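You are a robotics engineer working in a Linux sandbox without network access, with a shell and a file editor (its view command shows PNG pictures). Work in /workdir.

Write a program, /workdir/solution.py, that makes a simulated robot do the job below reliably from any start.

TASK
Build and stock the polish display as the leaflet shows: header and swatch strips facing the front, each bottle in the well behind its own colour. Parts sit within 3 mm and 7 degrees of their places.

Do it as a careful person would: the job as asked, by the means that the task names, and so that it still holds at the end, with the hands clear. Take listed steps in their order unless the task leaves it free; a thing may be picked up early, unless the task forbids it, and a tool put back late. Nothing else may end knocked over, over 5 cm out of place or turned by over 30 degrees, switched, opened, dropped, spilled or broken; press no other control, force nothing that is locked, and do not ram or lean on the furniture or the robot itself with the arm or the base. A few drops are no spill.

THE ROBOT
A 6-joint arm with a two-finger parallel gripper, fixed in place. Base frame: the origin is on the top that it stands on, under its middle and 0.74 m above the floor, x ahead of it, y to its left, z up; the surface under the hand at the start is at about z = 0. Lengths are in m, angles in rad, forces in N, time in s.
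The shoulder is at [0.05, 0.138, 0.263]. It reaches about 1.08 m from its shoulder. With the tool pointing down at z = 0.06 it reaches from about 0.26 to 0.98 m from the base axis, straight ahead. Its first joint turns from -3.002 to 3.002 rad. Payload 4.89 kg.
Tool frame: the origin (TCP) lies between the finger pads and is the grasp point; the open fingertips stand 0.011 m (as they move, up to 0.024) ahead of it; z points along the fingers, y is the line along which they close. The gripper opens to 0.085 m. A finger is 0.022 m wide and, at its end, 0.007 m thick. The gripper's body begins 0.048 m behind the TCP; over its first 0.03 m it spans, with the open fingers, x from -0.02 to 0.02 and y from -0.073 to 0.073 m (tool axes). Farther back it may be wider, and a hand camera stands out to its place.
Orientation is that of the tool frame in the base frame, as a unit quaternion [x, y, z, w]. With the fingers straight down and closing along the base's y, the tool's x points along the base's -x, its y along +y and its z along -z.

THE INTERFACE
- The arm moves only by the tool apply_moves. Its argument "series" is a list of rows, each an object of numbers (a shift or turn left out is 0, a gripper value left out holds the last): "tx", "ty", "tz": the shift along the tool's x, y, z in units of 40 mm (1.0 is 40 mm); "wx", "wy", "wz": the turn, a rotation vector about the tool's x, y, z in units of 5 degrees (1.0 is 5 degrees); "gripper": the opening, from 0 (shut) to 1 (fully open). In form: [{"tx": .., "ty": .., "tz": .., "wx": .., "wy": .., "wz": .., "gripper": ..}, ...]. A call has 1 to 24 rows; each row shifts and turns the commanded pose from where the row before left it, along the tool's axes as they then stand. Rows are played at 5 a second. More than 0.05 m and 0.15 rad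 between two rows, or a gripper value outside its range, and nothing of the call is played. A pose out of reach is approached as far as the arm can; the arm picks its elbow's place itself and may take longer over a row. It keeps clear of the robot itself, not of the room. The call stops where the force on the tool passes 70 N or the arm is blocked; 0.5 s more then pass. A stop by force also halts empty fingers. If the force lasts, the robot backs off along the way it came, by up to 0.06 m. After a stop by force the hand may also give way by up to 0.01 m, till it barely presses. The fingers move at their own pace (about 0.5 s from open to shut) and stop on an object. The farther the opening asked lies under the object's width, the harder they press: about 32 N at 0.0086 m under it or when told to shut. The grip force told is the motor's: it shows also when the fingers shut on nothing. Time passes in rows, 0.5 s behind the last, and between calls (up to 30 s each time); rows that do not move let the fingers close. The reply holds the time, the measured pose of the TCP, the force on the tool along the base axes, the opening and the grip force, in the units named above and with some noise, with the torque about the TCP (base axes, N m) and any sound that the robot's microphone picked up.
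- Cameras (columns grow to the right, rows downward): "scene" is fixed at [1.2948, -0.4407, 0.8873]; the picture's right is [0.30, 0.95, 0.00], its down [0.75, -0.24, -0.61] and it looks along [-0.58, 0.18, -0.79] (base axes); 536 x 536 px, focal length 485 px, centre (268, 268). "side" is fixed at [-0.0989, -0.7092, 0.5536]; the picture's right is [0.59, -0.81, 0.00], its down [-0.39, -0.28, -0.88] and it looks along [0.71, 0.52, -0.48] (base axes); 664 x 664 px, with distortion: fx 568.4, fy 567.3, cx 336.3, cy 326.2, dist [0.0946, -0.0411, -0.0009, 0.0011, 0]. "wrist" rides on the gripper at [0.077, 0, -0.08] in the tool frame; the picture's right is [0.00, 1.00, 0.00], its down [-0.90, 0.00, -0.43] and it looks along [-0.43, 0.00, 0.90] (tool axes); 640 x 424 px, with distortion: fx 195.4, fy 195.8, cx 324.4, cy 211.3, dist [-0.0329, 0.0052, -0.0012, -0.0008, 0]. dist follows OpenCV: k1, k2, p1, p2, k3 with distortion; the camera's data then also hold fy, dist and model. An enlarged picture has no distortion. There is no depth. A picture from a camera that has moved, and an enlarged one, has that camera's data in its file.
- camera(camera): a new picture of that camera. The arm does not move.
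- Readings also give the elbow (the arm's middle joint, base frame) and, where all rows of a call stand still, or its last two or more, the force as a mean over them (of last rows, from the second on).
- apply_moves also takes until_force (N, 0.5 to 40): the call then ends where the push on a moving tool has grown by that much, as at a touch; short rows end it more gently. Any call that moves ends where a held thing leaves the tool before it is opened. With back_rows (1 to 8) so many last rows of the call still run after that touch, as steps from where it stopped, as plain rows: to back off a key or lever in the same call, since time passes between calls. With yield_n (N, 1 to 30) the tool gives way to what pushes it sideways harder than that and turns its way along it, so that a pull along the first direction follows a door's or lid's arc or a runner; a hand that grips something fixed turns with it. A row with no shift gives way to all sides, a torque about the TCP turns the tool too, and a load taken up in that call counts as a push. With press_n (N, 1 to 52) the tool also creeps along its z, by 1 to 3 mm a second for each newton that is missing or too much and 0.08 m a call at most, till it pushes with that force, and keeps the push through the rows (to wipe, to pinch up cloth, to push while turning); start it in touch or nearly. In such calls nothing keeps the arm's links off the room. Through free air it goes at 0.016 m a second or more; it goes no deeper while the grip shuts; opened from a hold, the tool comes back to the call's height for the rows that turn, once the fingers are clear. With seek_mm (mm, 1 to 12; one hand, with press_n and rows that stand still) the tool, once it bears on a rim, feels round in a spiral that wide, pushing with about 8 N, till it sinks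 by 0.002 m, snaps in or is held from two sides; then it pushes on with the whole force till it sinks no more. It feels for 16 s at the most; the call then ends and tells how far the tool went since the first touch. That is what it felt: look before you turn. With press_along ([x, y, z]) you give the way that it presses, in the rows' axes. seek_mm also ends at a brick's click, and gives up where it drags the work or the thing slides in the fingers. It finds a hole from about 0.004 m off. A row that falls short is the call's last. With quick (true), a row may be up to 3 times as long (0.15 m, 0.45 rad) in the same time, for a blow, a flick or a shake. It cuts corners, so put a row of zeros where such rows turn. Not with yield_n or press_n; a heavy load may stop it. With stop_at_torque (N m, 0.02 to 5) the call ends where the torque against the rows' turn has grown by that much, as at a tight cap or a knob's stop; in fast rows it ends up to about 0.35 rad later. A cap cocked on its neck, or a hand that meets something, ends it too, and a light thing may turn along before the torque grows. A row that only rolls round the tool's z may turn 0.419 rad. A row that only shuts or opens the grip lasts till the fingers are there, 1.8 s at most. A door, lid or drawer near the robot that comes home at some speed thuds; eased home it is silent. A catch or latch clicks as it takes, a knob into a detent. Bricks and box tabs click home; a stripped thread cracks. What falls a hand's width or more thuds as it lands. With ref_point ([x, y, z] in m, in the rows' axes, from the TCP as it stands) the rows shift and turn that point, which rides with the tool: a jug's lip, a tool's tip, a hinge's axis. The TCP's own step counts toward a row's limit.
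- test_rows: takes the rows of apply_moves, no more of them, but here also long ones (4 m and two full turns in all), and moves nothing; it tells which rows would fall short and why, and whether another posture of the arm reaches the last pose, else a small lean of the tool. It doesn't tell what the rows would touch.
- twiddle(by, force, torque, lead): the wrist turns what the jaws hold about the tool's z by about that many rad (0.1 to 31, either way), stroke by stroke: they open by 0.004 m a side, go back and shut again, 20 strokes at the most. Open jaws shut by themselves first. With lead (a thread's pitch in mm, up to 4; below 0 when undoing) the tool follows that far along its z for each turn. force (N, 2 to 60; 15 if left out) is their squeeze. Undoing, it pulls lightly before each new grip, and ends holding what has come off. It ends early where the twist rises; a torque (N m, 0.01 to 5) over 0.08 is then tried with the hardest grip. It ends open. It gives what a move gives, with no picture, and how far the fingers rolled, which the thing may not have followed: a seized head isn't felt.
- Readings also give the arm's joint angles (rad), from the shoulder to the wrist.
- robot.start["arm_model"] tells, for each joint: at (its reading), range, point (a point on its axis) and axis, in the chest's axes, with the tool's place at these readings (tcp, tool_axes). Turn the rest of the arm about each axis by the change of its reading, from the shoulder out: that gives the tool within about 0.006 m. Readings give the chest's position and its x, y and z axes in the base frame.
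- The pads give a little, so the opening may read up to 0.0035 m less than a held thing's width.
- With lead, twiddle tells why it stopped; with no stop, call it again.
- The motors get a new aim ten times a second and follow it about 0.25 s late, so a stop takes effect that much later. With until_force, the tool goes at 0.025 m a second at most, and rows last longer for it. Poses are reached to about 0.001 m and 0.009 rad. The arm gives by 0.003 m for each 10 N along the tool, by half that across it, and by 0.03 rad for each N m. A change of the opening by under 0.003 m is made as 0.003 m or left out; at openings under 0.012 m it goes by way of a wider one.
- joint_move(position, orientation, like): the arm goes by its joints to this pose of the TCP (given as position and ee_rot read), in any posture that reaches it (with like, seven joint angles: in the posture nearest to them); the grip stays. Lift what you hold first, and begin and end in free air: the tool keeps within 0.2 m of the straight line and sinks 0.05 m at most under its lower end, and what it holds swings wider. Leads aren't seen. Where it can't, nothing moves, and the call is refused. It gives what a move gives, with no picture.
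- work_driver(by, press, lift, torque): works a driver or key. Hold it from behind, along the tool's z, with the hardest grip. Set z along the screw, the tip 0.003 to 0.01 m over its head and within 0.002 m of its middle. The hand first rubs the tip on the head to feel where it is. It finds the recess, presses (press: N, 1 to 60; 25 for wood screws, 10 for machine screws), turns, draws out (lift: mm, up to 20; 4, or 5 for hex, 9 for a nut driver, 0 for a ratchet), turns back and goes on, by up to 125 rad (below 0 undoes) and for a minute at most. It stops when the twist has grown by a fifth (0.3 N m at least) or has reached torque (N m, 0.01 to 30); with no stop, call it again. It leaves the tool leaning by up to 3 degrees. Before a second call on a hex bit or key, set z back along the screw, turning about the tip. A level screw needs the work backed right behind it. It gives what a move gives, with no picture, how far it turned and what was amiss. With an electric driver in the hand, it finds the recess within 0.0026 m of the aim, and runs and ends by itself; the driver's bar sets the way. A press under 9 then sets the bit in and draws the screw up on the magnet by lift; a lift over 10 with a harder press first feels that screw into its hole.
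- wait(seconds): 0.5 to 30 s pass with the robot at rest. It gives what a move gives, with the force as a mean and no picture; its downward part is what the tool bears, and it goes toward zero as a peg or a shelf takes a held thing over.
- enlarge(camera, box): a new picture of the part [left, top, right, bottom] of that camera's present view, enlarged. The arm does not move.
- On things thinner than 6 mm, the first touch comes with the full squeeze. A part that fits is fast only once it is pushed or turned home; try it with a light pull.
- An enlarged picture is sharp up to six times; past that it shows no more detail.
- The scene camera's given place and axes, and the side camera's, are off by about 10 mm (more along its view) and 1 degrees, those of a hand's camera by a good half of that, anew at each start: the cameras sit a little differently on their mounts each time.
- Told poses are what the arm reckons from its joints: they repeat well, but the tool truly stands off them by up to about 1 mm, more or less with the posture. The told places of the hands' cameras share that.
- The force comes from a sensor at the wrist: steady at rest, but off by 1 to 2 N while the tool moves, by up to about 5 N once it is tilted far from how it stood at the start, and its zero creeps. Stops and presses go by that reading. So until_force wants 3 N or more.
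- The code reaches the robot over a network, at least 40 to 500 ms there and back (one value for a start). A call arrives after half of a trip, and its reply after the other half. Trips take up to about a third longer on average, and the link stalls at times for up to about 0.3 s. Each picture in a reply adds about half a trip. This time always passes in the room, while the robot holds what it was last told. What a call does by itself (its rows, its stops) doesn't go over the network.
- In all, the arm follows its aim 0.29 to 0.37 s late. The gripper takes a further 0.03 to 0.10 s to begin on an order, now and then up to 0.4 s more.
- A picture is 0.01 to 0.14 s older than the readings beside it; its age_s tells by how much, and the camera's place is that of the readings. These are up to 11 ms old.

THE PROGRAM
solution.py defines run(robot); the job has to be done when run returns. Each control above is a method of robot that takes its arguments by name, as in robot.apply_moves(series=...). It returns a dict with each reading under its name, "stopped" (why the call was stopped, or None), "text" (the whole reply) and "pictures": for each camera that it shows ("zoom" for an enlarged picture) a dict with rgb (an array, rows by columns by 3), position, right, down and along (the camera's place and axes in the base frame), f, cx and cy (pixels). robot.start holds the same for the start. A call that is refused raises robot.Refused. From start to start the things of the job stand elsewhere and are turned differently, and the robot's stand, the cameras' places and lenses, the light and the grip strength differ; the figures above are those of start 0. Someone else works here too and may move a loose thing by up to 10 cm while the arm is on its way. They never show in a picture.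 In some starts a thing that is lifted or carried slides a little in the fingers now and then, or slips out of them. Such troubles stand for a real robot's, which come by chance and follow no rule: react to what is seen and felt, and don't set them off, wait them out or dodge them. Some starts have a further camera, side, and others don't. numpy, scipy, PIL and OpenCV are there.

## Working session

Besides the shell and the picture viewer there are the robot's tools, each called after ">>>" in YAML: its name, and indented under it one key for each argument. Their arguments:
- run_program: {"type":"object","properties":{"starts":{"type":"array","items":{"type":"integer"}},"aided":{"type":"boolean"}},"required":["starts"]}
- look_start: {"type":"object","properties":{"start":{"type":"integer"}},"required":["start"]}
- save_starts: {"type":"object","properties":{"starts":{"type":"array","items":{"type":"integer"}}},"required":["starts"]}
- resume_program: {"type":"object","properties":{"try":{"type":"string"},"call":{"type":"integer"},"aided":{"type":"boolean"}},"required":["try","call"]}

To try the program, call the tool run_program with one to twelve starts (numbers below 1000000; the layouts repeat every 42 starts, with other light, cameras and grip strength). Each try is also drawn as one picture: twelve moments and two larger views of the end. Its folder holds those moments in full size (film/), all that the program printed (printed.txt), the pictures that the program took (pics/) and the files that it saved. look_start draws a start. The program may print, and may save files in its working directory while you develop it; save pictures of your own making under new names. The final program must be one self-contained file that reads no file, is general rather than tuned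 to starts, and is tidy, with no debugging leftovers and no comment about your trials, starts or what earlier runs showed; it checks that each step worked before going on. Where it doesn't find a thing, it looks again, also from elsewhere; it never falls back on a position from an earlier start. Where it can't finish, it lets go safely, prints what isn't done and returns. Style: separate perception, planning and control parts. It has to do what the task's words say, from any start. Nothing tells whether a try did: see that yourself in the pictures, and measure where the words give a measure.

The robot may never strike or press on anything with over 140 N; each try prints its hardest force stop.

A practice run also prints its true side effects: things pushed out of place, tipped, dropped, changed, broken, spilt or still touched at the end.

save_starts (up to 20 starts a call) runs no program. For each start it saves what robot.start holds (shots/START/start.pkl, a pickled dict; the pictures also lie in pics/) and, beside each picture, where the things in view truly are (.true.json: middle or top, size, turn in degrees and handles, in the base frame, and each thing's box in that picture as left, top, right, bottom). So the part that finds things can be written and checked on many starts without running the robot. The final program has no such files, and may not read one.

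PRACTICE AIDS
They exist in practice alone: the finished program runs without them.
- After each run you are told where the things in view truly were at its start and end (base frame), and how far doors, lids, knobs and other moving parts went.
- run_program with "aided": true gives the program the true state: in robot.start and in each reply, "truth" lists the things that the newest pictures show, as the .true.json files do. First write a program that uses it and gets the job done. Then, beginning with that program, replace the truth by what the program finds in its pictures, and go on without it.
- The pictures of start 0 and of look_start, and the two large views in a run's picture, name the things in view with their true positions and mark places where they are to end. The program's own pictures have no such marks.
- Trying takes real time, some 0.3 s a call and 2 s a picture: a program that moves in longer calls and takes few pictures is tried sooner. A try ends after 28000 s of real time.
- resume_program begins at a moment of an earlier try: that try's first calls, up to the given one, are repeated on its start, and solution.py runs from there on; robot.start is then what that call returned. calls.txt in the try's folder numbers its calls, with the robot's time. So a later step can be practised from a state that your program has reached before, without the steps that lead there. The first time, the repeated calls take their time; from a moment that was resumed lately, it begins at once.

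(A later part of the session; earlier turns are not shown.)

>>> run_program:
  starts: [8,29,21]
  aided: true

```text
start 8: the program crashed; ended at 819 s after 593 calls; force stops 0; side effects: none; picture: runs/014_start8/film.png
truly, at the start (base frame, m): display base middle [0.57, -0.17, 0.01], turned 2.0 degrees; stepped side middle [0.83, -0.159, 0.061], turned 8.0 degrees; display tier middle [0.908, -0.353, 0.023], turned 8.0 degrees; stepped side middle [0.937, -0.198, 0.061], turned 8.0 degrees; display tier middle [0.897, -0.271, 0.023], turned 8.0 degrees; header panel middle [0.872, -0.1, 0.065], turned 8.0 degrees; red lacquer bottle middle [0.192, -0.118, 0.042], turned -3.0 degrees; pink lacquer bottle middle [0.348, -0.126, 0.042], turned -3.0 degrees; orange lacquer bottle middle [0.259, -0.337, 0.042], turned -3.0 degrees; yellow lacquer bottle middle [0.184, -0.261, 0.042], turned -3.0 degrees; cream swatch strip middle [0.604, -0.305, 0.017], turned -1.0 degrees; purple lacquer bottle middle [0.337, -0.341, 0.042], turned -3.0 degrees; blue lacquer bottle middle [0.262, -0.265, 0.042], turned -3.0 degrees; teal lacquer bottle middle [0.188, -0.19, 0.042], turned -3.0 degrees; green lacquer bottle middle [0.266, -0.194, 0.042], turned -3.0 degrees; silver swatch strip middle [0.603, -0.373, 0.017], turned -1.0 degrees
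truly, at the end (base frame, m): display base middle [0.568, -0.143, 0.01], turned -3.0 degrees; stepped side middle [0.681, -0.12, 0.063], turned 87.0 degrees; display tier middle [0.57, -0.097, 0.097], turned -3.0 degrees; stepped side middle [0.457, -0.109, 0.063], turned 87.0 degrees; display tier middle [0.568, -0.152, 0.062], turned -3.0 degrees; header panel middle [0.872, -0.1, 0.065], turned 8.0 degrees; red lacquer bottle middle [0.366, -0.21, 0.018], turned -28.0 degrees; pink lacquer bottle middle [0.624, -0.2, 0.034], turned 82.0 degrees; orange lacquer bottle middle [0.259, -0.337, 0.042], turned -3.0 degrees; yellow lacquer bottle middle [0.184, -0.261, 0.042], turned -3.0 degrees; cream swatch strip middle [0.563, -0.228, 0.025], turned -3.0 degrees; purple lacquer bottle middle [0.337, -0.341, 0.042], turned -3.0 degrees; blue lacquer bottle middle [0.262, -0.265, 0.042], turned -3.0 degrees; teal lacquer bottle middle [0.188, -0.19, 0.042], turned -3.0 degrees; green lacquer bottle middle [0.266, -0.194, 0.042], turned -3.0 degrees; silver swatch strip middle [0.568, -0.17, 0.074], turned -3.0 degrees
Traceback (most recent call last):
  File "solution.py", line 1026, in run
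    for k,p in enumerate(bottles): job.install(p,ROWS[k//4]@pose((WELLS_X[k%4]/1000,0.007,0.004)))
                                   ~~~~~~~~~~~^^^^^^^^^^^^^^^^^^^^^^^^^^^^^^^^^^^^^^^^^^^^^^^^^^^^
  File "solution.py", line 965, in install
    self.put(part, place @ spin)
    ~~~~~~~~^^^^^^^^^^^^^^^^^^^^
  File "solution.py", line 958, in put
    T, support = fit(views, part.shape, part.pose, spread((2, 2, 0.5), (1, 0.3, 1)), self.solids(part))
                 ~~~^^^^^^^^^^^^^^^^^^^^^^^^^^^^^^^^^^^^^^^^^^^^^^^^^^^^^^^^^^^^^^^^^^^^^^^^^^^^^^^^^^^
  File "solution.py", line 387, in fit
    T, camera, support = guess, views[0].camera, 0.0
                                ~~~~~^^^
IndexError: list index out of range

start 29: the program ran to its end; ended at 153 s after 184 calls; force stops 0; side effects: none; picture: runs/014_start29/film.png
truly, at the start (base frame, m): display base middle [0.636, -0.198, 0.01], turned -175.0 degrees; stepped side middle [0.921, -0.206, 0.061], turned -5.0 degrees; display tier middle [0.983, -0.426, 0.023], turned 174.0 degrees; stepped side middle [1.015, -0.268, 0.061], turned -5.0 degrees; display tier middle [0.98, -0.323, 0.023], turned 175.0 degrees; header panel middle [0.975, -0.158, 0.065], turned -5.0 degrees; red lacquer bottle middle [0.234, -0.182, 0.042], turned 0.0 degrees; pink lacquer bottle middle [0.39, -0.182, 0.042], turned 0.0 degrees; orange lacquer bottle middle [0.311, -0.398, 0.042], turned 0.0 degrees; yellow lacquer bottle middle [0.233, -0.326, 0.042], turned 0.0 degrees; cream swatch strip middle [0.633, -0.353, 0.017], turned 1.0 degrees; purple lacquer bottle middle [0.389, -0.398, 0.042], turned 0.0 degrees; blue lacquer bottle middle [0.311, -0.326, 0.042], turned 0.0 degrees; teal lacquer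 bottle middle [0.234, -0.254, 0.042], turned 0.0 degrees; green lacquer bottle middle [0.312, -0.254, 0.042], turned 0.0 degrees; silver swatch strip middle [0.635, -0.421, 0.017], turned 1.0 degrees
truly, at the end (base frame, m): display base middle [0.636, -0.198, 0.01], turned -175.0 degrees; stepped side middle [0.751, -0.215, 0.063], turned -85.0 degrees; display tier middle [0.983, -0.426, 0.023], turned 174.0 degrees; stepped side middle [1.015, -0.268, 0.061], turned -5.0 degrees; display tier middle [0.98, -0.323, 0.023], turned 175.0 degrees; header panel middle [0.975, -0.158, 0.065], turned -5.0 degrees; red lacquer bottle middle [0.234, -0.182, 0.042], turned 0.0 degrees; pink lacquer bottle middle [0.39, -0.182, 0.042], turned 0.0 degrees; orange lacquer bottle middle [0.311, -0.398, 0.042], turned 0.0 degrees; yellow lacquer bottle middle [0.233, -0.326, 0.042], turned 0.0 degrees; cream swatch strip middle [0.633, -0.353, 0.017], turned 1.0 degrees; purple lacquer bottle middle [0.389, -0.398, 0.042], turned 0.0 degrees; blue lacquer bottle middle [0.311, -0.326, 0.042], turned 0.0 degrees; teal lacquer bottle middle [0.234, -0.254, 0.042], turned 0.0 degrees; green lacquer bottle middle [0.312, -0.254, 0.042], turned 0.0 degrees; silver swatch strip middle [0.635, -0.421, 0.017], turned 1.0 degrees

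start 21: the program ran to its end; ended at 907 s after 611 calls; force stops 0; side effects: pd pink is still touched; picture: runs/014_start21/film.png
truly, at the start (base frame, m): display base middle [0.616, -0.195, 0.01], turned 5.0 degrees; stepped side middle [0.908, -0.2, 0.061], turned 0.0 degrees; display tier middle [0.914, -0.428, 0.023], turned -175.0 degrees; stepped side middle [1.008, -0.253, 0.061], turned 0.0 degrees; display tier middle [0.958, -0.32, 0.023], turned 0.0 degrees; header panel middle [0.958, -0.147, 0.065], turned 0.0 degrees; red lacquer bottle middle [0.219, -0.169, 0.042], turned 1.0 degrees; pink lacquer bottle middle [0.36, -0.164, 0.042], turned 91.0 degrees; orange lacquer bottle middle [0.302, -0.383, 0.042], turned 1.0 degrees; yellow lacquer bottle middle [0.222, -0.313, 0.042], turned 1.0 degrees; cream swatch strip middle [0.653, -0.356, 0.017], turned -1.0 degrees; purple lacquer bottle middle [0.38, -0.381, 0.042], turned 1.0 degrees; blue lacquer bottle middle [0.3, -0.311, 0.042], turned 1.0 degrees; teal lacquer bottle middle [0.221, -0.241, 0.042], turned 1.0 degrees; green lacquer bottle middle [0.299, -0.239, 0.042], turned 1.0 degrees; silver swatch strip middle [0.652, -0.424, 0.017], turned -1.0 degrees
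truly, at the end (base frame, m): display base middle [0.617, -0.195, 0.01], turned 5.0 degrees; stepped side middle [0.726, -0.158, 0.063], turned 95.0 degrees; display tier middle [0.618, -0.205, 0.062], turned 5.0 degrees; stepped side middle [0.502, -0.177, 0.063], turned 95.0 degrees; display tier middle [0.967, -0.393, 0.023], turned 4.0 degrees; header panel middle [0.958, -0.147, 0.065], turned 0.0 degrees; red lacquer bottle middle [0.461, -0.355, 0.014], turned -3.0 degrees; pink lacquer bottle middle [0.36, -0.164, 0.072], turned 91.0 degrees; orange lacquer bottle middle [0.302, -0.383, 0.042], turned 1.0 degrees; yellow lacquer bottle middle [0.222, -0.313, 0.042], turned 1.0 degrees; cream swatch strip middle [0.623, -0.28, 0.025], turned 5.0 degrees; purple lacquer bottle middle [0.38, -0.381, 0.042], turned 1.0 degrees; blue lacquer bottle middle [0.3, -0.311, 0.042], turned 1.0 degrees; teal lacquer bottle middle [0.221, -0.241, 0.042], turned 1.0 degrees; green lacquer bottle middle [0.299, -0.239, 0.042], turned 1.0 degrees; silver swatch strip middle [0.62, -0.224, 0.074], turned 5.0 degrees
```

```bash
cd /workdir; grep -E "calibrated|EXP|SETBACK|pick" runs/014_start8/log.txt | sed 's/ tilt.*//; s/stopped in row//; s/the force on the tool changed by as much.*/F/' | cut -c1-260
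```

```text
   35 #9 calibrated (569.5 -170.5 0.4 | 1.3 0.1 0.0) 0.5071 [-0.91 -2.32 -0.13 -0.08  0.28  0.12]
   73 #21 calibrated (569.5 -170.3 0.4 | 1.5 0.1 -0.1) 0.5009 [-0.95 -2.38 -0.18 -0.1   0.34 -0.05]
   81 #28 pick side (830.6 -159.4 4.0 | 8.0 0.0 -0.0) (0.5 -0.5 0.0 | -0.0 0.0 -0.0) 0.66
  110 #35   EXP plain 0 0 (0.1 0.6 18.7 | 0.1 -0.1 -0.0) -> (0.4 -0.3 0.1 | -0.1 0.3 0.1) [-1.7  2.6  9.8] [-0.19, 0.08, -0.06] 3.3s 
  123 #39   EXP plain 0 1.3 (0.6 1.5 17.9 | 0.2 -0.1 0.0) -> (0.6 0.9 -0.3 | -0.0 0.1 0.1) [-1.   1.6  9.5] [-0.03, 0.1, -0.03] 3.2s 
  136 #43   EXP yield 0 1.3 (-0.5 1.1 18.1 | 0.1 0.0 -0.1) -> (-0.4 0.4 -0.2 | -0.0 0.1 -0.2) [-1.   3.1  8.1] [-0.1, 0.02, -0.02] 3.2s 
  148 #47   EXP plain 1.5 0 (1.6 -0.5 17.7 | 0.0 0.0 -0.3) -> (1.0 -0.9 11.8 | -0.1 0.1 -0.2) [-0.3 -0.2  1.2] [-0.03, -0.08, -0.04] 2.5s  8: F
  160 #51   EXP yield 1.5 0 (1.4 -0.1 18.4 | -0.0 0.0 -0.0) -> (1.0 -0.8 11.5 | -0.2 -0.0 0.1) [-0.4  0.3  1.3] [-0.04, -0.07, -0.06] 2.5s  9: F
  177 #55   EXP seek 0 2.5 (-0.0 3.1 18.1 | -0.0 0.0 0.2) -> (1.1 0.3 -0.4 | -0.1 -0.5 -1.0) [ 0.1 -0.4  0.7] [0.0, -0.01, 0.0] 7.2s time_s: 176.6 | position: [0.6791, -0.1253, 0.1062] | ee_rot: [0.697, 0.716, 0.037, -0.023] | ft_force: [0.1, -0.4, 0.7] | mean
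  203 #61 pick side (936.9 -198.3 4.0 | 8.0 0.0 -0.1) (-0.1 -0.3 0.0 | -0.0 0.0 -0.1) 0.69
  275 #70 pick tier (896.6 -271.2 15.9 | 7.9 0.0 -0.0) (-0.4 -0.1 -0.1 | -0.1 0.0 -0.0) 0.66
  302 #77   EXP plain 0 0 (-0.3 0.3 15.6 | -0.4 0.5 0.2) -> (0.4 -0.2 6.1 | -0.2 0.1 -0.3) [-0.2  0.3  1.6] [-0.01, -0.09, -0.11] 2.8s  10: F
  314 #81   EXP plain 0 1.3 (-0.6 1.3 16.0 | 0.3 0.0 0.2) -> (-0.1 0.8 6.7 | 0.2 0.0 0.2) [0.3 0.1 1. ] [-0.04, -0.01, -0.15] 2.8s  9: F
  327 #85   EXP yield 0 1.3 (-0.8 1.4 15.6 | 0.1 -0.2 -0.2) -> (0.0 0.8 6.8 | -0.0 0.4 -0.5) [0.2 0.2 1.7] [0.01, 0.03, -0.01] 2.7s  10: F
  339 #89   EXP plain 1.5 0 (1.3 0.2 16.7 | -0.0 0.4 0.0) -> (2.8 -0.0 6.5 | -0.0 -0.1 -0.0) [ 0.  -0.2  1. ] [0.07, -0.07, -0.02] 2.7s  9: F
  352 #93   EXP yield 1.5 0 (1.4 0.7 16.4 | 0.1 -0.2 0.2) -> (2.4 0.5 6.5 | -0.0 0.2 0.1) [ 0.1 -0.5  1.7] [0.07, -0.07, 0.03] 2.7s  9: F
  367 #97   EXP seek 0 2.5 (-0.1 1.8 16.9 | 0.1 0.4 -0.3) -> (-0.5 0.8 -0.6 | 0.1 -1.1 0.3) [ 0.3 -1.   1.1] [0.06, -0.14, -0.1] 5.5s time_s: 367.0 | position: [0.5643, -0.1799, 0.0751] | ee_rot: [0.989, 0.016, 0.147, -0.005] | ft_force: [0.3, -1.0, 1.1] | mea
  391 #103 pick tier (907.7 -353.8 16.0 | 7.9 0.0 0.0) (-0.4 -0.8 0.0 | -0.1 0.0 0.0) 0.64
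  431 #112 pick cream (603.8 -304.8 4.0 | -1.0 0.0 -0.0) (-0.2 0.2 0.0 | -0.0 0.0 -0.0) 0.88
  454 #119   EXP plain 0 0 (1.0 0.3 11.7 | 0.0 -0.3 -0.2) -> (1.4 0.3 -2.1 | -0.1 -0.1 -0.2) [0.6 0.9 6.2] [0.07, 0.13, -0.03] 2.6s 
  466 #123   EXP plain 0 1.3 (0.6 1.2 12.2 | -0.1 -0.4 -0.0) -> (1.1 0.5 -1.9 | -0.1 -0.2 -0.2) [ 2.8 -2.2  5.8] [-0.03, 0.11, 0.0] 2.5s 
  478 #127   EXP yield 0 1.3 (-0.3 1.1 12.4 | 0.1 -0.3 0.1) -> (-0.2 0.5 -0.0 | 0.1 -0.1 0.1) [-1.3  0.8 10.1] [0.07, 0.09, -0.08] 2.6s 
  491 #131   EXP plain 1.5 0 (0.9 0.2 11.5 | -0.1 0.2 -0.2) -> (0.5 0.2 3.4 | -0.2 -0.1 -0.3) [-0.6 -0.1  0.5] [0.02, -0.06, 0.02] 2.6s  8: F
  503 #135   EXP yield 1.5 0 (1.9 0.3 11.9 | 0.1 0.0 -0.0) -> (1.1 0.6 4.3 | 0.1 -0.3 0.2) [-1.2  0.1  2.2] [0.01, 0.1, -0.02] 2.4s  8: F
  520 #139   EXP seek 0 2.5 (0.1 1.6 11.3 | 0.2 0.0 -0.3) -> (0.5 0.5 0.7 | 0.0 0.3 -0.0) [ 1.1 -0.1  2.4] [0.07, 0.14, -0.01] 7.7s time_s: 519.8 | position: [0.5668, -0.2552, 0.053] | ee_rot: [0.995, 0.014, 0.104, -0.001] | ft_force: [1.1, -0.1, 2.4] | mean f
  542 #145 pick silver (603.0 -372.8 4.0 | -1.0 0.0 -0.0) (0.0 0.2 0.0 | -0.0 0.0 -0.0) 0.86
  575 #154 pick gold (603.3 -339.2 4.0 | -1.0 0.0 0.0) (-0.2 -0.2 0.0 | -0.0 0.0 0.0) 0.87
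  612 #163 pick red (191.7 -117.5 4.0 | 120.0 -0.0 -0.0) (0.5 -0.0 0.0 | 0.0 -0.0 -0.0) 0.61
  639 #170   EXP plain 0 0 (2.7 2.0 9.1 | -0.2 0.3 0.2) -> (0.8 -0.1 -5.3 | 0.2 -0.2 0.2) [-0.1 -7.2  2.9] [-0.04, -0.07, -0.06] 2.8s 
  652 #174   EXP plain 0 1.3 (-0.2 1.6 13.8 | -0.3 0.1 -0.1) -> (-0.4 1.3 -4.2 | -0.3 0.1 -0.1) [-0.2 -0.8  1.1] [-0.12, -0.09, -0.09] 2.8s 
  665 #178   EXP yield 0 1.3 (-0.5 1.1 14.2 | -0.1 0.2 -0.1) -> (-0.7 1.2 -3.8 | -0.1 0.2 -0.1) [-0.4 -0.7  1.2] [-0.16, -0.11, -0.13] 2.8s 
  677 #182   EXP plain 1.5 0 (0.4 0.2 14.4 | 0.0 -0.4 0.1) -> (-1.9 -0.3 0.9 | -0.3 -0.3 -0.2) [-0.2 -3.6  4.2] [-0.13, -0.11, -0.12] 3.0s  9: F
  690 #186   EXP yield 1.5 0 (-5.2 4.1 36.9 | 0.2 4.1 -0.1) -> (1.4 -0.0 -4.1 | 0.3 0.4 0.2) [-0.2 -0.5  2.1] [-0.23, -0.11, -0.13] 3.7s 
  718 #190   EXP seek 0 2.5 (3.6 0.8 13.7 | -0.3 -0.4 -0.1) -> (5.1 -0.1 -31.9 | -1.5 -0.2 0.2) [-0.3  0.   2.7] [-0.06, -0.09, -0.14] 18.3s time_s: 717.8 | position: [0.5225, -0.2255, 0.0475] | ee_rot: [0.604, 0.612, 0.356, -0.366] | ft_force: [-0.3, 0.0, 2.7
  746 #196 pick pink (348.0 -126.0 4.0 | 135.0 0.0 0.0) (0.0 0.0 0.0 | 0.0 0.0 0.0) 0.0
```

```bash
cd /workdir && ls && wc -l src/*.py *.py && cat src/00_head.py src/10_geometry.py src/20_shapes.py
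```

```text
aided.py
build.py
cal0.py
cal1.py
cal2.py
crop.py
dev.py
epi.py
fitdev.py
meas.py
mont.py
o2.py
o3.py
pics
probe_lib.py
runs
shots
solution.py
src
start0
tab.py
vv.py
x0.pkl
x1.pkl
    13 src/00_head.py
    83 src/10_geometry.py
   146 src/20_shapes.py
   162 src/30_vision.py
   114 src/40_search.py
   107 src/50_plan.py
    84 src/60_arm.py
   249 src/70_job.py
    87 aided.py
     6 build.py
    28 cal0.py
    43 cal1.py
    16 cal2.py
    32 crop.py
    36 dev.py
    31 epi.py
   113 fitdev.py
    45 meas.py
    12 mont.py
    16 o2.py
    16 o3.py
    42 probe_lib.py
  1053 solution.py
    11 tab.py
    15 vv.py
  2560 total
"""Builds and stocks the nail polish display.

Perception finds the parts by laying edge models over the camera pictures,
planning chooses grasps and routes, control moves the arm, and the job at the
end ties these together and checks each step.
"""
from itertools import product

import cv2
import numpy as np
from scipy.optimize import linear_sum_assignment
from scipy.spatial.transform import Rotation

# ----------------------------------------------------------------------------
# Geometry: poses are 4 x 4 matrices, lengths in m, angles in degrees
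# ----------------------------------------------------------------------------
X, Y, Z = np.eye(3)


def pose(xyz=(0, 0, 0), yaw=0.0, pitch=0.0, roll=0.0):
    T = np.eye(4)
    T[:3, :3] = Rotation.from_euler("ZYX", [yaw, pitch, roll], degrees=True).as_matrix()
    T[:3, 3] = xyz
    return T


def frame(R, origin):
    T = np.eye(4)
    T[:3, :3] = R
    T[:3, 3] = origin
    return T


def twist(v):
    """Pose from a shift and a rotation vector (rad)."""
    return frame(cv2.Rodrigues(np.array(v[3:6], float))[0], v[:3])


def inv(T):
    return frame(T[:3, :3].T, -T[:3, :3].T @ T[:3, 3])


def apply(T, points):
    return np.asarray(points, float) @ T[:3, :3].T + T[:3, 3]


def shifted(T, by):
    return frame(T[:3, :3], T[:3, 3] + by)


def raised(T, by):
    return shifted(T, Z * by)


def rotvec(R):
    return Rotation.from_matrix(R).as_rotvec()


def yaw_of(T):
    return np.degrees(np.arctan2(T[1, 0], T[0, 0]))


def lean_of(T):
    return np.degrees(np.arccos(np.clip(T[2, 2], -1, 1)))


def wrap(angle):
    return (angle + 180.0) % 360.0 - 180.0


def unit(v):
    return v / np.maximum(np.linalg.norm(v, axis=-1, keepdims=True), 1e-12)


def apart(A, B):
    """Distance and angle between two poses."""
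    return (np.linalg.norm(A[:3, 3] - B[:3, 3]),
            np.degrees(np.linalg.norm(rotvec(A[:3, :3].T @ B[:3, :3]))))


def box(x, y, z):
    """Box as its two corners, from its three ranges in mm."""
    return np.array([x, y, z], float).T / 1000


def corners(b):
    return np.array([[b[i, 0], b[j, 1], b[k, 2]] for i in (0, 1) for j in (0, 1) for k in (0, 1)])


def rays_hit(eye, points, boxes):
    """Which of the segments from eye to the points pass through one of the boxes."""
    d = points - eye
    d = np.where(np.abs(d) < 1e-9, 1e-9, d)[:, None]
    a, b = (boxes[:, 0] - eye) / d, (boxes[:, 1] - eye) / d
    near, far = np.minimum(a, b).max(2), np.maximum(a, b).min(2)
    return ((near < far) & (near < 1) & (far > 0)).any(1)

# ----------------------------------------------------------------------------
# Models of the parts, written in mm. A part's origin is the middle of its foot
# and its front faces -y. An edge sample is a row of: point, tangent, the
# normals of the two faces that meet there, and whether their crease shows.
# ----------------------------------------------------------------------------
def outline(points, step=5.0, trim=1.5):
    """Points and outward normals along an anticlockwise polygon."""
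    samples = []
    for a, b in zip(np.array(points, float), np.roll(points, -1, 0)):
        length, along = np.linalg.norm(b - a), unit(b - a)
        end = min(trim, 0.35 * length)
        for s in np.linspace(end, length - end, max(3, round(length / step))):
            samples.append([*(a + s * along), along[1], -along[0]])
    return np.array(samples)


def oblong(x, y, width, depth, **spacing):
    return outline([(x + i * width / 2, y + j * depth / 2)
                    for i, j in ((-1, -1), (1, -1), (1, 1), (-1, 1))], **spacing)


def ring(x, y, radius, count=20):
    angle = np.arange(count) * 2 * np.pi / count
    return np.c_[x + radius * np.cos(angle), y + radius * np.sin(angle), np.cos(angle), np.sin(angle)]


def sweep(path, profile, creases):
    """Edges left by drawing a profile of (offset, height) points along a path."""
    profile, out = np.array(profile, float), np.c_[path[:, 2:], np.zeros(len(path))]
    normals = [-d[1] * out + d[0] * Z for d in unit(np.diff(profile, axis=0))]
    return np.vstack([
        np.c_[(np.c_[path[:, :2], np.full(len(path), height)] + offset * out) / 1000,
              np.cross(Z, out), a, b, np.full(len(path), crease)]
        for (offset, height), a, b, crease in zip(profile[1:-1], normals, normals[1:], creases)])


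def slab(path, low, high, bevel, crease=0):
    profile = [(-9, high), (-bevel, high), (0, high - bevel), (0, low + bevel), (-bevel, low), (-9, low)]
    return sweep(path, profile, (crease, 0, 0, crease))


def hollow(path, top, chamfer=1.8):
    profile = [(-9, top), (-chamfer, top), (0, top - chamfer), (0, top - 9)]
    return sweep(path * [1, 1, -1, -1], profile, (1, 1))


def moved_edges(T, edges):
    turned = [edges[:, k:k + 3] @ T[:3, :3].T for k in (3, 6, 9)]
    return np.hstack([apply(T, edges[:, :3]), *turned, edges[:, 12:]])


def plate(points, thickness, bevel, step=4.0):
    """Edges of an upright plate whose face is a polygon in x and z."""
    edges = [slab(outline(points, step), -thickness / 2, thickness / 2, bevel, crease=1)]
    points = np.array(points, float)
    for before, at, after in zip(np.roll(points, 1, 0), points, np.roll(points, -1, 0)):
        a, b = unit(at - before), unit(after - at)
        if a[0] * b[1] - a[1] * b[0] > 0.9:
            x, y = (at + (b - a) * bevel / 2) / 1000
            edges += [[[x, y, s * thickness / 1000, *Z, a[1], -a[0], 0, b[1], -b[0], 0, 1]]
                      for s in (-0.24, -0.08, 0.08, 0.24)]
    return moved_edges(pose(roll=90), np.vstack(edges))


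def flanks(low, high, count, facets=20):
    """Edges down the side of a round thing, between two (radius, height) points."""
    slope, edges = unit(np.subtract(high, low)), []
    for angle, s in product(np.arange(facets) * 2 * np.pi / facets, np.linspace(0, 1, count)):
        out = [np.array([np.cos(a), np.sin(a), 0]) for a in angle + np.array([0, -1, 1]) * np.pi / facets]
        radius, height = np.add(low, s * np.subtract(high, low)) / 1000
        edges.append([*(radius * out[0] + height * Z), *(slope[0] * out[0] + slope[1] * Z),
                      *(slope[1] * out[1] - slope[0] * Z), *(slope[1] * out[2] - slope[0] * Z), 0])
    return np.array(edges)


class Shape:
    """Edges to look for, boxes that stand for the solid, and spots that show its paint."""

    def __init__(self, edges, boxes, paint=None, spots=((0,), (0,), (0,))):
        self.edges, self.boxes = np.vstack(edges), np.array(boxes)
        self.paint, self.spots = paint, np.array(list(product(*spots))) / 1000
        self.bounds = np.array([self.boxes[:, 0].min(0), self.boxes[:, 1].max(0)])
        inset = np.minimum(0.0025, (self.boxes[:, 1] - self.boxes[:, 0]) / 4)
        self.cores = self.boxes + np.stack([inset, -inset], 1)


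WELLS_X = (-72, -24, 24, 72)
SIDES_X = (-112, 112)

BASE = Shape(
    [slab(oblong(0, 0, 256, 200, trim=9), 0, 20, 1.0, crease=1), hollow(oblong(0, -85, 181, 4.85), 20),
     *(hollow(oblong(x, 28, 9.3, 131), 20) for x in SIDES_X),
     *(hollow(ring(x, -59, 14.7), 20) for x in WELLS_X)],
    [box((-128, 128), (-100, 100), (0, 20))], "dark", ((-105, 0, 105), (-80, 0, 80), (18,)))

TIER = Shape(
    [slab(oblong(0, 0, 246, 53, trim=5), 0, 14, 0.8), hollow(oblong(0, -19, 181, 4.8), 14),
     *(hollow(oblong(x, 0, 9.6, 25.2), 14) for x in SIDES_X),
     *(hollow(ring(x, 7, 14.7), 14) for x in WELLS_X)],
    [box((-123, 123), (-26.5, 26.5), (0, 14))], "white", ((-96, -48, 0, 48, 96), (-8, 14), (12,)))

SIDE = Shape(
    [plate([(-65, 0), (65, 0), (65, 114), (58.4, 114), (58.4, 94), (53.6, 94), (53.6, 114), (47, 114),
            (47, 84), (30, 84), (30, 96), (6, 96), (6, 84), (-10, 84), (-10, 49.2), (-26, 49.2),
            (-26, 61.2), (-50, 61.2), (-50, 49.2), (-65, 49.2)], 8, 0.6)],
    [box(x, (-4, 4), (0, top)) for x, top in (((-65, 65), 49.2), ((-50, -26), 61.2), ((-10, 65), 84),
                                               ((6, 30), 96), ((47, 65), 114))],
    "pink", ((-52, -18, 18, 52), (0,), (25, 42)))

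HEADER = Shape(
    [plate([(-107, 0), (107, 0), (107, 14), (125, 14), (125, 108), (123.1, 115), (118, 120.1), (111, 122),
            (-111, 122), (-118, 120.1), (-123.1, 115), (-125, 108), (-125, 14), (-107, 14)], 4, 0.5)],
    [box((-107, 107), (-2, 2), (0, 122)), box((-125, 125), (-2, 2), (14, 118))],
    "purple", ((-105, -35, 35, 105), (0,), (40, 70, 112)))

STRIP = Shape([plate([(-90, 0), (90, 0), (90, 25), (-90, 25)], 4, 0.5)], [box((-90, 90), (-2, 2), (0, 25))])

BOTTLE = Shape(
    [sweep(ring(0, 0, 0), [(0, 76), (6.7, 76), (7.6, 75), (8.5, 41), (0, 41)], (0, 0, 1)),
     sweep(ring(0, 0, 0), [(8, 40.5), (11.5, 36.5), (13.5, 30), (13.5, 1), (0, 1)], (0, 0, 0)),
     flanks((8.45, 44), (7.65, 73), 9), flanks((13.5, 6), (13.5, 28), 6)],
    [box((-13.5, 13.5), (-13.5, 13.5), (0, 38)), box((-8.5, 8.5), (-8.5, 8.5), (38, 76))],
    "dark", ((0,), (0,), (44, 52, 60, 68)))

LEAFLET = Shape(
    [plate([(-210, 0), (210, 0), (210, 297), (-210, 297)], 2, 0.1, 20),
     *(plate([(x, z), (x + 100, z), (x + 100, z + 130), (x, z + 130)], 0.4, 0.1, 20)
       for x, z in product((-200, -100, 0, 100), (8, 138)))],
    [box((-215, 215), (0, 20), (0, 302))], "white", ((-195, -100, 0, 100, 195), (0,), (16, 138, 262)))


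def finger_tip(gap):
    """How far the fingertips stand ahead of the TCP at this opening."""
    return np.sqrt(0.05715 ** 2 - max(0.0, gap / 2 - 0.0054) ** 2) - 0.0324


def hand_boxes(gap):
    """The gripper in the tool frame; the last box is its camera."""
    tip, pad = finger_tip(gap) * 1000, gap * 500
    fingers = [box((-half, half), sorted((s * inner, s * min(pad + thick, 73))), (tip - back, tip - front))
               for s in (-1, 1) for front, back, half, inner, thick in (
                   (0, 7, 11, pad, 7.5), (7, 38, 11, pad, 14), (38, 60, 20, pad, 32),
                   (60, 75, 20, min(pad, 20), 44), (75, 115, 20, min(pad, 8), 73))]
    return np.array([*fingers, box((-38, 38), (-44, 44), (-240, -63)),
                     box((-56, -38), (-20, 20), (-132, -84)), box((38, 105), (-16, 16), (-124, -76))])
```

```bash
cd /workdir && cat src/30_vision.py src/40_search.py
```

```text
# ----------------------------------------------------------------------------
# Perception: pictures, and fitting a model to their edges
# ----------------------------------------------------------------------------
def picture_pose(picture):
    U, _, V = np.linalg.svd(np.array([picture[k] for k in ("right", "down", "along")], float).T)
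    return frame(U @ V, picture["position"])


class Camera:
    """A camera's lens, and how far its true place lies from the told one."""

    def __init__(self, name, picture):
        self.name, self.told = name, picture_pose(picture)
        self.f, self.centre = picture["f"], np.array([picture["cx"], picture["cy"]])
        self.size = np.array(picture["rgb"].shape[1::-1])
        self.radial = list(picture.get("dist", (0, 0)))[:2]
        self.error = np.eye(4)
        pixels = picture["rgb"][::4, ::4].reshape(-1, 3).astype(float)
        pale = np.median(pixels[pixels.min(1) >= np.percentile(pixels.min(1), 60)], 0)
        self.cast = (pale / pale.mean()).astype(np.float32)

    def window(self, told, points):
        """The part of the whole picture that holds the points, or None."""
        q = apply(inv(told @ self.error), points)
        q = np.clip(q[:, :2] / np.maximum(q[:, 2:], 0.01), -2, 2)
        r2 = (q ** 2).sum(1, keepdims=True)
        uv = q * (1 + self.radial[0] * r2 + self.radial[1] * r2 ** 2) * self.f + self.centre
        low, high = np.clip(uv.min(0), 0, self.size), np.clip(uv.max(0), 0, self.size)
        if (high - low).min() < 4:
            return None
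        half = np.maximum((high - low) / 2, self.size / 12)
        middle = np.clip((low + high) / 2, half, self.size - half)
        return [int(v) for v in (*(middle - half), *(middle + half))]


class View:
    """An undistorted picture, with the solids that were in its way as (pose, boxes)."""

    def __init__(self, camera, picture, blockers=()):
        self.camera, self.told, self.blockers = camera, picture_pose(picture), list(blockers)
        self.f, self.centre = picture["f"], np.array([picture["cx"], picture["cy"]]) - 0.5
        self.rgb = picture["rgb"]
        self.size = np.array(self.rgb.shape[1::-1])
        self.image = cv2.GaussianBlur(self.rgb.astype(np.float32) / 255 / camera.cast, (0, 0), 0.7)
        self.fields = {}

    @property
    def pose(self):
        return self.told @ self.camera.error

    def project(self, points):
        q = apply(inv(self.pose), points)
        return q[..., :2] / np.maximum(q[..., 2:], 1e-3) * self.f + self.centre

    def shows(self, points, blockers=()):
        """Which points lie in the picture with nothing in front of them."""
        uv = self.project(points)
        free = ((uv > 4) & (uv < self.size - 5)).all(1)
        for T, boxes in (*self.blockers, *blockers):
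            back = inv(T)
            free[free] = ~rays_hit(apply(back, self.pose[:3, 3]), apply(back, points[free]), boxes)
        return free

    def sample(self, uv):
        uv = uv.astype(np.float32)
        return cv2.remap(self.image, uv[..., 0], uv[..., 1], cv2.INTER_LINEAR, borderMode=cv2.BORDER_REPLICATE)

    def edge_field(self, radius):
        """For eight directions, how clearly an edge runs that way within the radius (px) of each pixel."""
        if 0 not in self.fields:
            gx, gy = (cv2.Sobel(self.image, cv2.CV_32F, *order) / 8 for order in ((1, 0), (0, 1)))
            a, b = (cv2.GaussianBlur(m.sum(2), (0, 0), 1.0) for m in (gy * gy - gx * gx, -2 * gx * gy))
            power = np.hypot(a, b) / (self.image.mean(2) + 0.05)
            strength = power / (power + max(0.0003, 8 * np.median(power)))
            angle = np.arctan2(b, a)[..., None] - np.arange(8, dtype=np.float32) * np.float32(np.pi / 4)
            self.fields[0] = (255 * strength[..., None] * np.exp(3 * (np.cos(angle) - 1))).astype(np.uint8)
        radius = int(round(1.4 ** round(np.log(np.clip(radius, 1, 40)) / np.log(1.4))))
        if radius not in self.fields:
            wide = cv2.dilate(self.fields[0], np.ones((2 * radius - 1,) * 2, np.uint8))
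            wide = cv2.blur(wide, (radius // 2 * 2 + 1,) * 2).astype(np.int16)
            self.fields[radius] = ((wide - wide.sum(2, keepdims=True) // 12) // 2).astype(np.int8)
        return self.fields[radius]

    def steps_across(self, uv, normal, reach):
        """Offsets (px) and strengths (0 to 1) of the clearest steps of colour along each normal."""
        stride = max(0.5, reach / 24)
        s = np.arange(-reach - 2 * stride, reach + 2.01 * stride, stride)
        line = uv[:, None] + s[None, :, None] * normal[:, None]
        along = normal[:, None, ::-1] * [1, -1]
        colours = np.mean([self.sample(line + k * along) for k in (-2, -1, 0, 1, 2)], 0)
        slope = np.linalg.norm(colours[:, 2:] - colours[:, :-2], axis=2) / (4 * stride) ** 0.5
        slope /= np.sqrt(colours[:, 1:-1].mean(2) + 0.05) * 2 ** 0.5
        left, middle, right = slope[:, :-2], slope[:, 1:-1], slope[:, 2:]
        peak = middle * ((middle >= left) & (middle > right))
        offset = s[2:-2] + stride * np.clip(0.5 * (left - right) / np.minimum(left - 2 * middle + right, -1e-9), -1, 1)
        best = np.argsort(-peak, 1)[:, :4]
        peak = np.maximum(np.take_along_axis(peak, best, 1) - 0.012, 0)
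        return np.take_along_axis(offset, best, 1), peak / (peak + 0.02)


def edges_facing(eye, edges):
    """Which edges show from the eye (or eyes), as an outline or as a crease."""
    a, b = (eye @ edges[:, k:k + 3].T - (edges[:, :3] * edges[:, k:k + 3]).sum(1) for k in (6, 9))
    return (np.maximum(a, b) > 0) & ((np.minimum(a, b) <= 0) | (edges[:, 12] > 0))


def visible(view, shape, T, blockers):
    """Which of a shape's edges the view shows."""
    shown = edges_facing(apply(inv(T), view.pose[:3, 3]), shape.edges)
    shown[shown] = view.shows(apply(T, shape.edges[shown, :3]), [(T, shape.cores), *blockers])
    return shown


def edge_matches(view, edges, T, reach):
    """For each edge: how it moves with part and camera, where steps lie across it, a pixel's size."""
    to_camera = inv(view.pose) @ T
    points, tangents = apply(to_camera, edges[:, :3]), edges[:, 3:6] @ to_camera[:3, :3].T
    across = unit(np.cross(points, tangents))
    pixel = points[:, 2] / view.f * np.linalg.norm(across[:, :2], axis=1)
    offsets, strengths = view.steps_across(view.project(apply(T, edges[:, :3])), unit(across[:, :2]),
                                           max(2.0, reach / np.median(pixel)))
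    in_part = across @ to_camera[:3, :3]
    motion = np.c_[in_part, np.cross(edges[:, :3], in_part), -across, -np.cross(points, across)]
    return motion, offsets * pixel[:, None], strengths, pixel


def spread(shift, turn):
    """Doubt about a pose along and about its own axes, from mm and degrees."""
    return np.r_[np.broadcast_to(shift, 3) / 1000, np.radians(np.broadcast_to(turn, 3))]


def as_twist(T):
    return np.r_[T[:3, 3], rotvec(T[:3, :3])]


def fit(views, shape, guess, doubt, blockers=(), reaches=(0.003, 0.0015, 0.001), camera_doubt=None):
    """The pose near the guess that lays the shape on the pictures' edges, and the share of edges met.

    With camera_doubt the error of the views' camera is adjusted as well.
    """
    T, camera, support = guess, views[0].camera, 0.0
    stiffness = np.r_[doubt, np.full(6, 1e-7) if camera_doubt is None else camera_doubt] ** -2.0
    for reach in reaches:
        seen = [(view, shape.edges[visible(view, shape, T, blockers)]) for view in views]
        matches = [edge_matches(view, edges, T, reach) for view, edges in seen if len(edges)]
        if sum(len(m[0]) for m in matches) < 12:
            return guess, 0.0
        motion, offsets, strengths, pixel = (np.concatenate(column) for column in zip(*matches))
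        noise = np.hypot(0.0003, 0.6 * pixel)[:, None]
        drift = np.r_[as_twist(inv(guess) @ T), as_twist(camera.error) * (camera_doubt is not None)]
        step = np.zeros(12)
        for blur in reach * np.array([0.5, 0.4, 0.3, 0.2, 0.12, 0.06, 0, 0]):
            miss = offsets - (motion @ step)[:, None]
            near = strengths * np.exp(-0.5 * miss ** 2 / (noise ** 2 + blur ** 2))
            weight = near / (near.sum(1, keepdims=True) + 0.2) / (3 * noise) ** 2
            step = np.linalg.solve(motion.T @ (motion * weight.sum(1, keepdims=True)) + np.diag(stiffness),
                                   motion.T @ (weight * offsets).sum(1) - stiffness * drift)
        T, support = T @ twist(step[:6]), near.max(1).mean()
        if camera_doubt is not None:
            camera.error = camera.error @ twist(step[6:])
    return T, support

# ----------------------------------------------------------------------------
# Perception: searching many poses for a part
# ----------------------------------------------------------------------------
PAINTS = {
    "dark": lambda r, g, b: np.maximum(np.maximum(r, g), b) < 0.45,
    "white": lambda r, g, b: (g > 0.5) & (np.abs(r - g) < 0.12) & (np.abs(b - g) < 0.15),
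    "pink": lambda r, g, b: (r > 1.1 * g) & (b > 1.02 * g) & (r > b) & (r > 0.25),
    "purple": lambda r, g, b: (b > 1.2 * g) & (r > 1.1 * g) & (b > 0.95 * r),
}


def in_camera(view, poses, points):
    """Camera-frame poses, and the points' rays and pixel numbers (-1 outside the picture) for each pose."""
    to_camera = (inv(view.pose)[:3] @ poses).astype(np.float32)
    q = to_camera[:, :, :3] @ points.T.astype(np.float32) + to_camera[:, :, 3:]
    depth = np.maximum(q[:, 2], 1e-3)
    rays = q[:, 0] / depth, q[:, 1] / depth
    u, v = ((ray * np.float32(view.f) + np.float32(c + 0.5)).astype(np.int32) for ray, c in zip(rays, view.centre))
    inside = (u > 0) & (u < view.size[0]) & (v > 0) & (v < view.size[1])
    return to_camera, rays, np.where(inside, v * view.size[0] + u, -1)


def paint_share(views, shape, poses):
    """For each pose, the share of the shape's spots that show its paint."""
    right, seen = np.zeros(len(poses)), np.zeros(len(poses))
    for view in views:
        mask = PAINTS[shape.paint](*np.moveaxis(view.image, 2, 0)).ravel()
        pixels = in_camera(view, poses, shape.spots)[2]
        right += (mask[pixels] & (pixels >= 0)).sum(1)
        seen += (pixels >= 0).sum(1)
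    return right / np.maximum(seen, len(shape.spots) / 2)


def edge_share(views, shape, poses, tolerance, count, blockers=()):
    """For each pose, how well about so many of the shape's edges a view are met within the tolerance."""
    total, seen = np.zeros(len(poses)), np.zeros(len(poses))
    samples = poses[np.linspace(0, len(poses) - 1, 12).astype(int)]
    for view in views:
        chance = sum(visible(view, shape, T, blockers) for T in samples) / len(samples)
        if not chance.any():
            continue
        draw = np.random.default_rng(0).random(len(chance)) ** (1 / np.maximum(chance, 1e-9) ** 2)
        edges = shape.edges[np.argsort(-draw)[:min(count, np.count_nonzero(chance))]].astype(np.float32)
        distance = np.linalg.norm(poses[::1 + len(poses) // 500, :3, 3] - view.pose[:3, 3], axis=1)
        field = view.edge_field(tolerance * view.f / np.percentile(distance, 30)).reshape(-1, 8)
        for k in range(0, len(poses), 4000):
            to_camera, (u, v), pixels = in_camera(view, poses[k:k + 4000], edges[:, :3])
            t = to_camera[:, :, :3] @ edges[:, 3:6].T
            way = np.rint(np.arctan2(t[:, 1] - v * t[:, 2], t[:, 0] - u * t[:, 2]) * (8 / np.pi)).astype(np.int32) & 7
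            shown = (pixels >= 0) & edges_facing(-np.einsum("nji,nj->ni", to_camera[:, :, :3], to_camera[:, :, 3]), edges)
            total[k:k + 4000] += (field[pixels, way] * shown).sum(1) / 100
            seen[k:k + 4000] += shown.sum(1)
    return total / np.maximum(seen, 0.5 * seen.max() + 1e-9)


def grid(*axes):
    """All poses from lists of x, y, z and of turns (degrees) about x, y, z."""
    values = np.stack(np.meshgrid(*axes, indexing="ij"), -1).reshape(-1, 6)
    poses = np.tile(np.eye(4), (len(values), 1, 1))
    poses[:, :3, :3] = Rotation.from_rotvec(np.radians(values[:, 3:])).as_matrix()
    poses[:, :3, 3] = values[:, :3]
    return poses


def stirred(poses, changes):
    """Each pose shifted, and turned about its own origin, by each change (world axes)."""
    result = np.tile(np.eye(4), (len(poses), len(changes), 1, 1))
    result[..., :3, :3] = changes[:, :3, :3] @ poses[:, None, :3, :3]
    result[..., :3, 3] = changes[:, :3, 3] + poses[:, None, :3, 3]
    return result


def best_apart(poses, scores, cell, count, turns):
    """The best poses, one from each cell of place and, if it matters, of direction."""
    order = np.argsort(-scores)[:40 * count]
    keys = np.c_[poses[order, :3, 3] / cell, poses[order, :3, :2].reshape(-1, 6) * 1.5 * turns]
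    first = np.unique(np.rint(keys), axis=0, return_index=True)[1]
    return poses[order[np.sort(first)[:count]]]


def search(views, shape, rests, centre, radius, count=1, blockers=()):
    """Finds a shape that lies on the table in one of its rests. Gives (pose, support), best first."""
    size = np.linalg.norm(shape.bounds[1] - shape.bounds[0])
    step = float(np.clip(size / 30, 0.004, 0.012))
    turn = min(10.0, np.degrees(2 * step / size))
    turns = not (shape is BOTTLE and all(lean_of(T) < 45 for T in rests))
    places = grid(*[np.arange(-radius, radius + step, step)] * 2, 0, 0, 0, 0)[:, :3, 3]
    places = places[np.linalg.norm(places, axis=1) <= radius] + [*centre[:2], 0]
    poses = []
    for rest, yaw in product(rests, np.arange(0, 360, turn) if turns else [0]):
        batch = np.tile(pose(yaw=yaw) @ rest, (len(places), 1, 1))
        batch[:, :3, 3] += places
        poses.append(batch[paint_share(views, shape, batch) > 0.5] if shape.paint else batch)
    poses = np.concatenate(poses)
    if not len(poses):
        return []
    scores = edge_share(views, shape, poses, step, int(np.clip(3e6 / len(poses), 20, 200)), blockers)
    for keep, fraction in ((100 + 10 * count, 0.6), (30 + 5 * count, 0.35), (8 + 3 * count, 0.18)):
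        near = np.array([-fraction, 0, fraction])
        poses = stirred(best_apart(poses, scores, 1.5 * step, keep, turns),
                        grid(near * step, near * step, 0, 0, 0, near * turn if turns else 0))
        scores = edge_share(views, shape, poses.reshape(-1, 4, 4), fraction * step, 300, blockers)
        scores = scores.reshape(poses.shape[:2])
        poses, scores = poses[np.arange(len(poses)), scores.argmax(1)], scores.max(1)
    fits = [fit(views, shape, T, resting_doubt(T), blockers)
            for T in best_apart(poses, scores, step, 3 + 2 * count, turns)]
    return sorted(fits, key=lambda found: -found[1])


def resting_doubt(T, shift=5.0, lift=1.0, turn=3.0, lean=0.3):
    """Doubt about a thing that rests on something level: large along it, small across it."""
    up = np.abs(T[2, :3]) > 0.75
    return spread(np.where(up, lift, shift), np.where(up, turn, lean))
```

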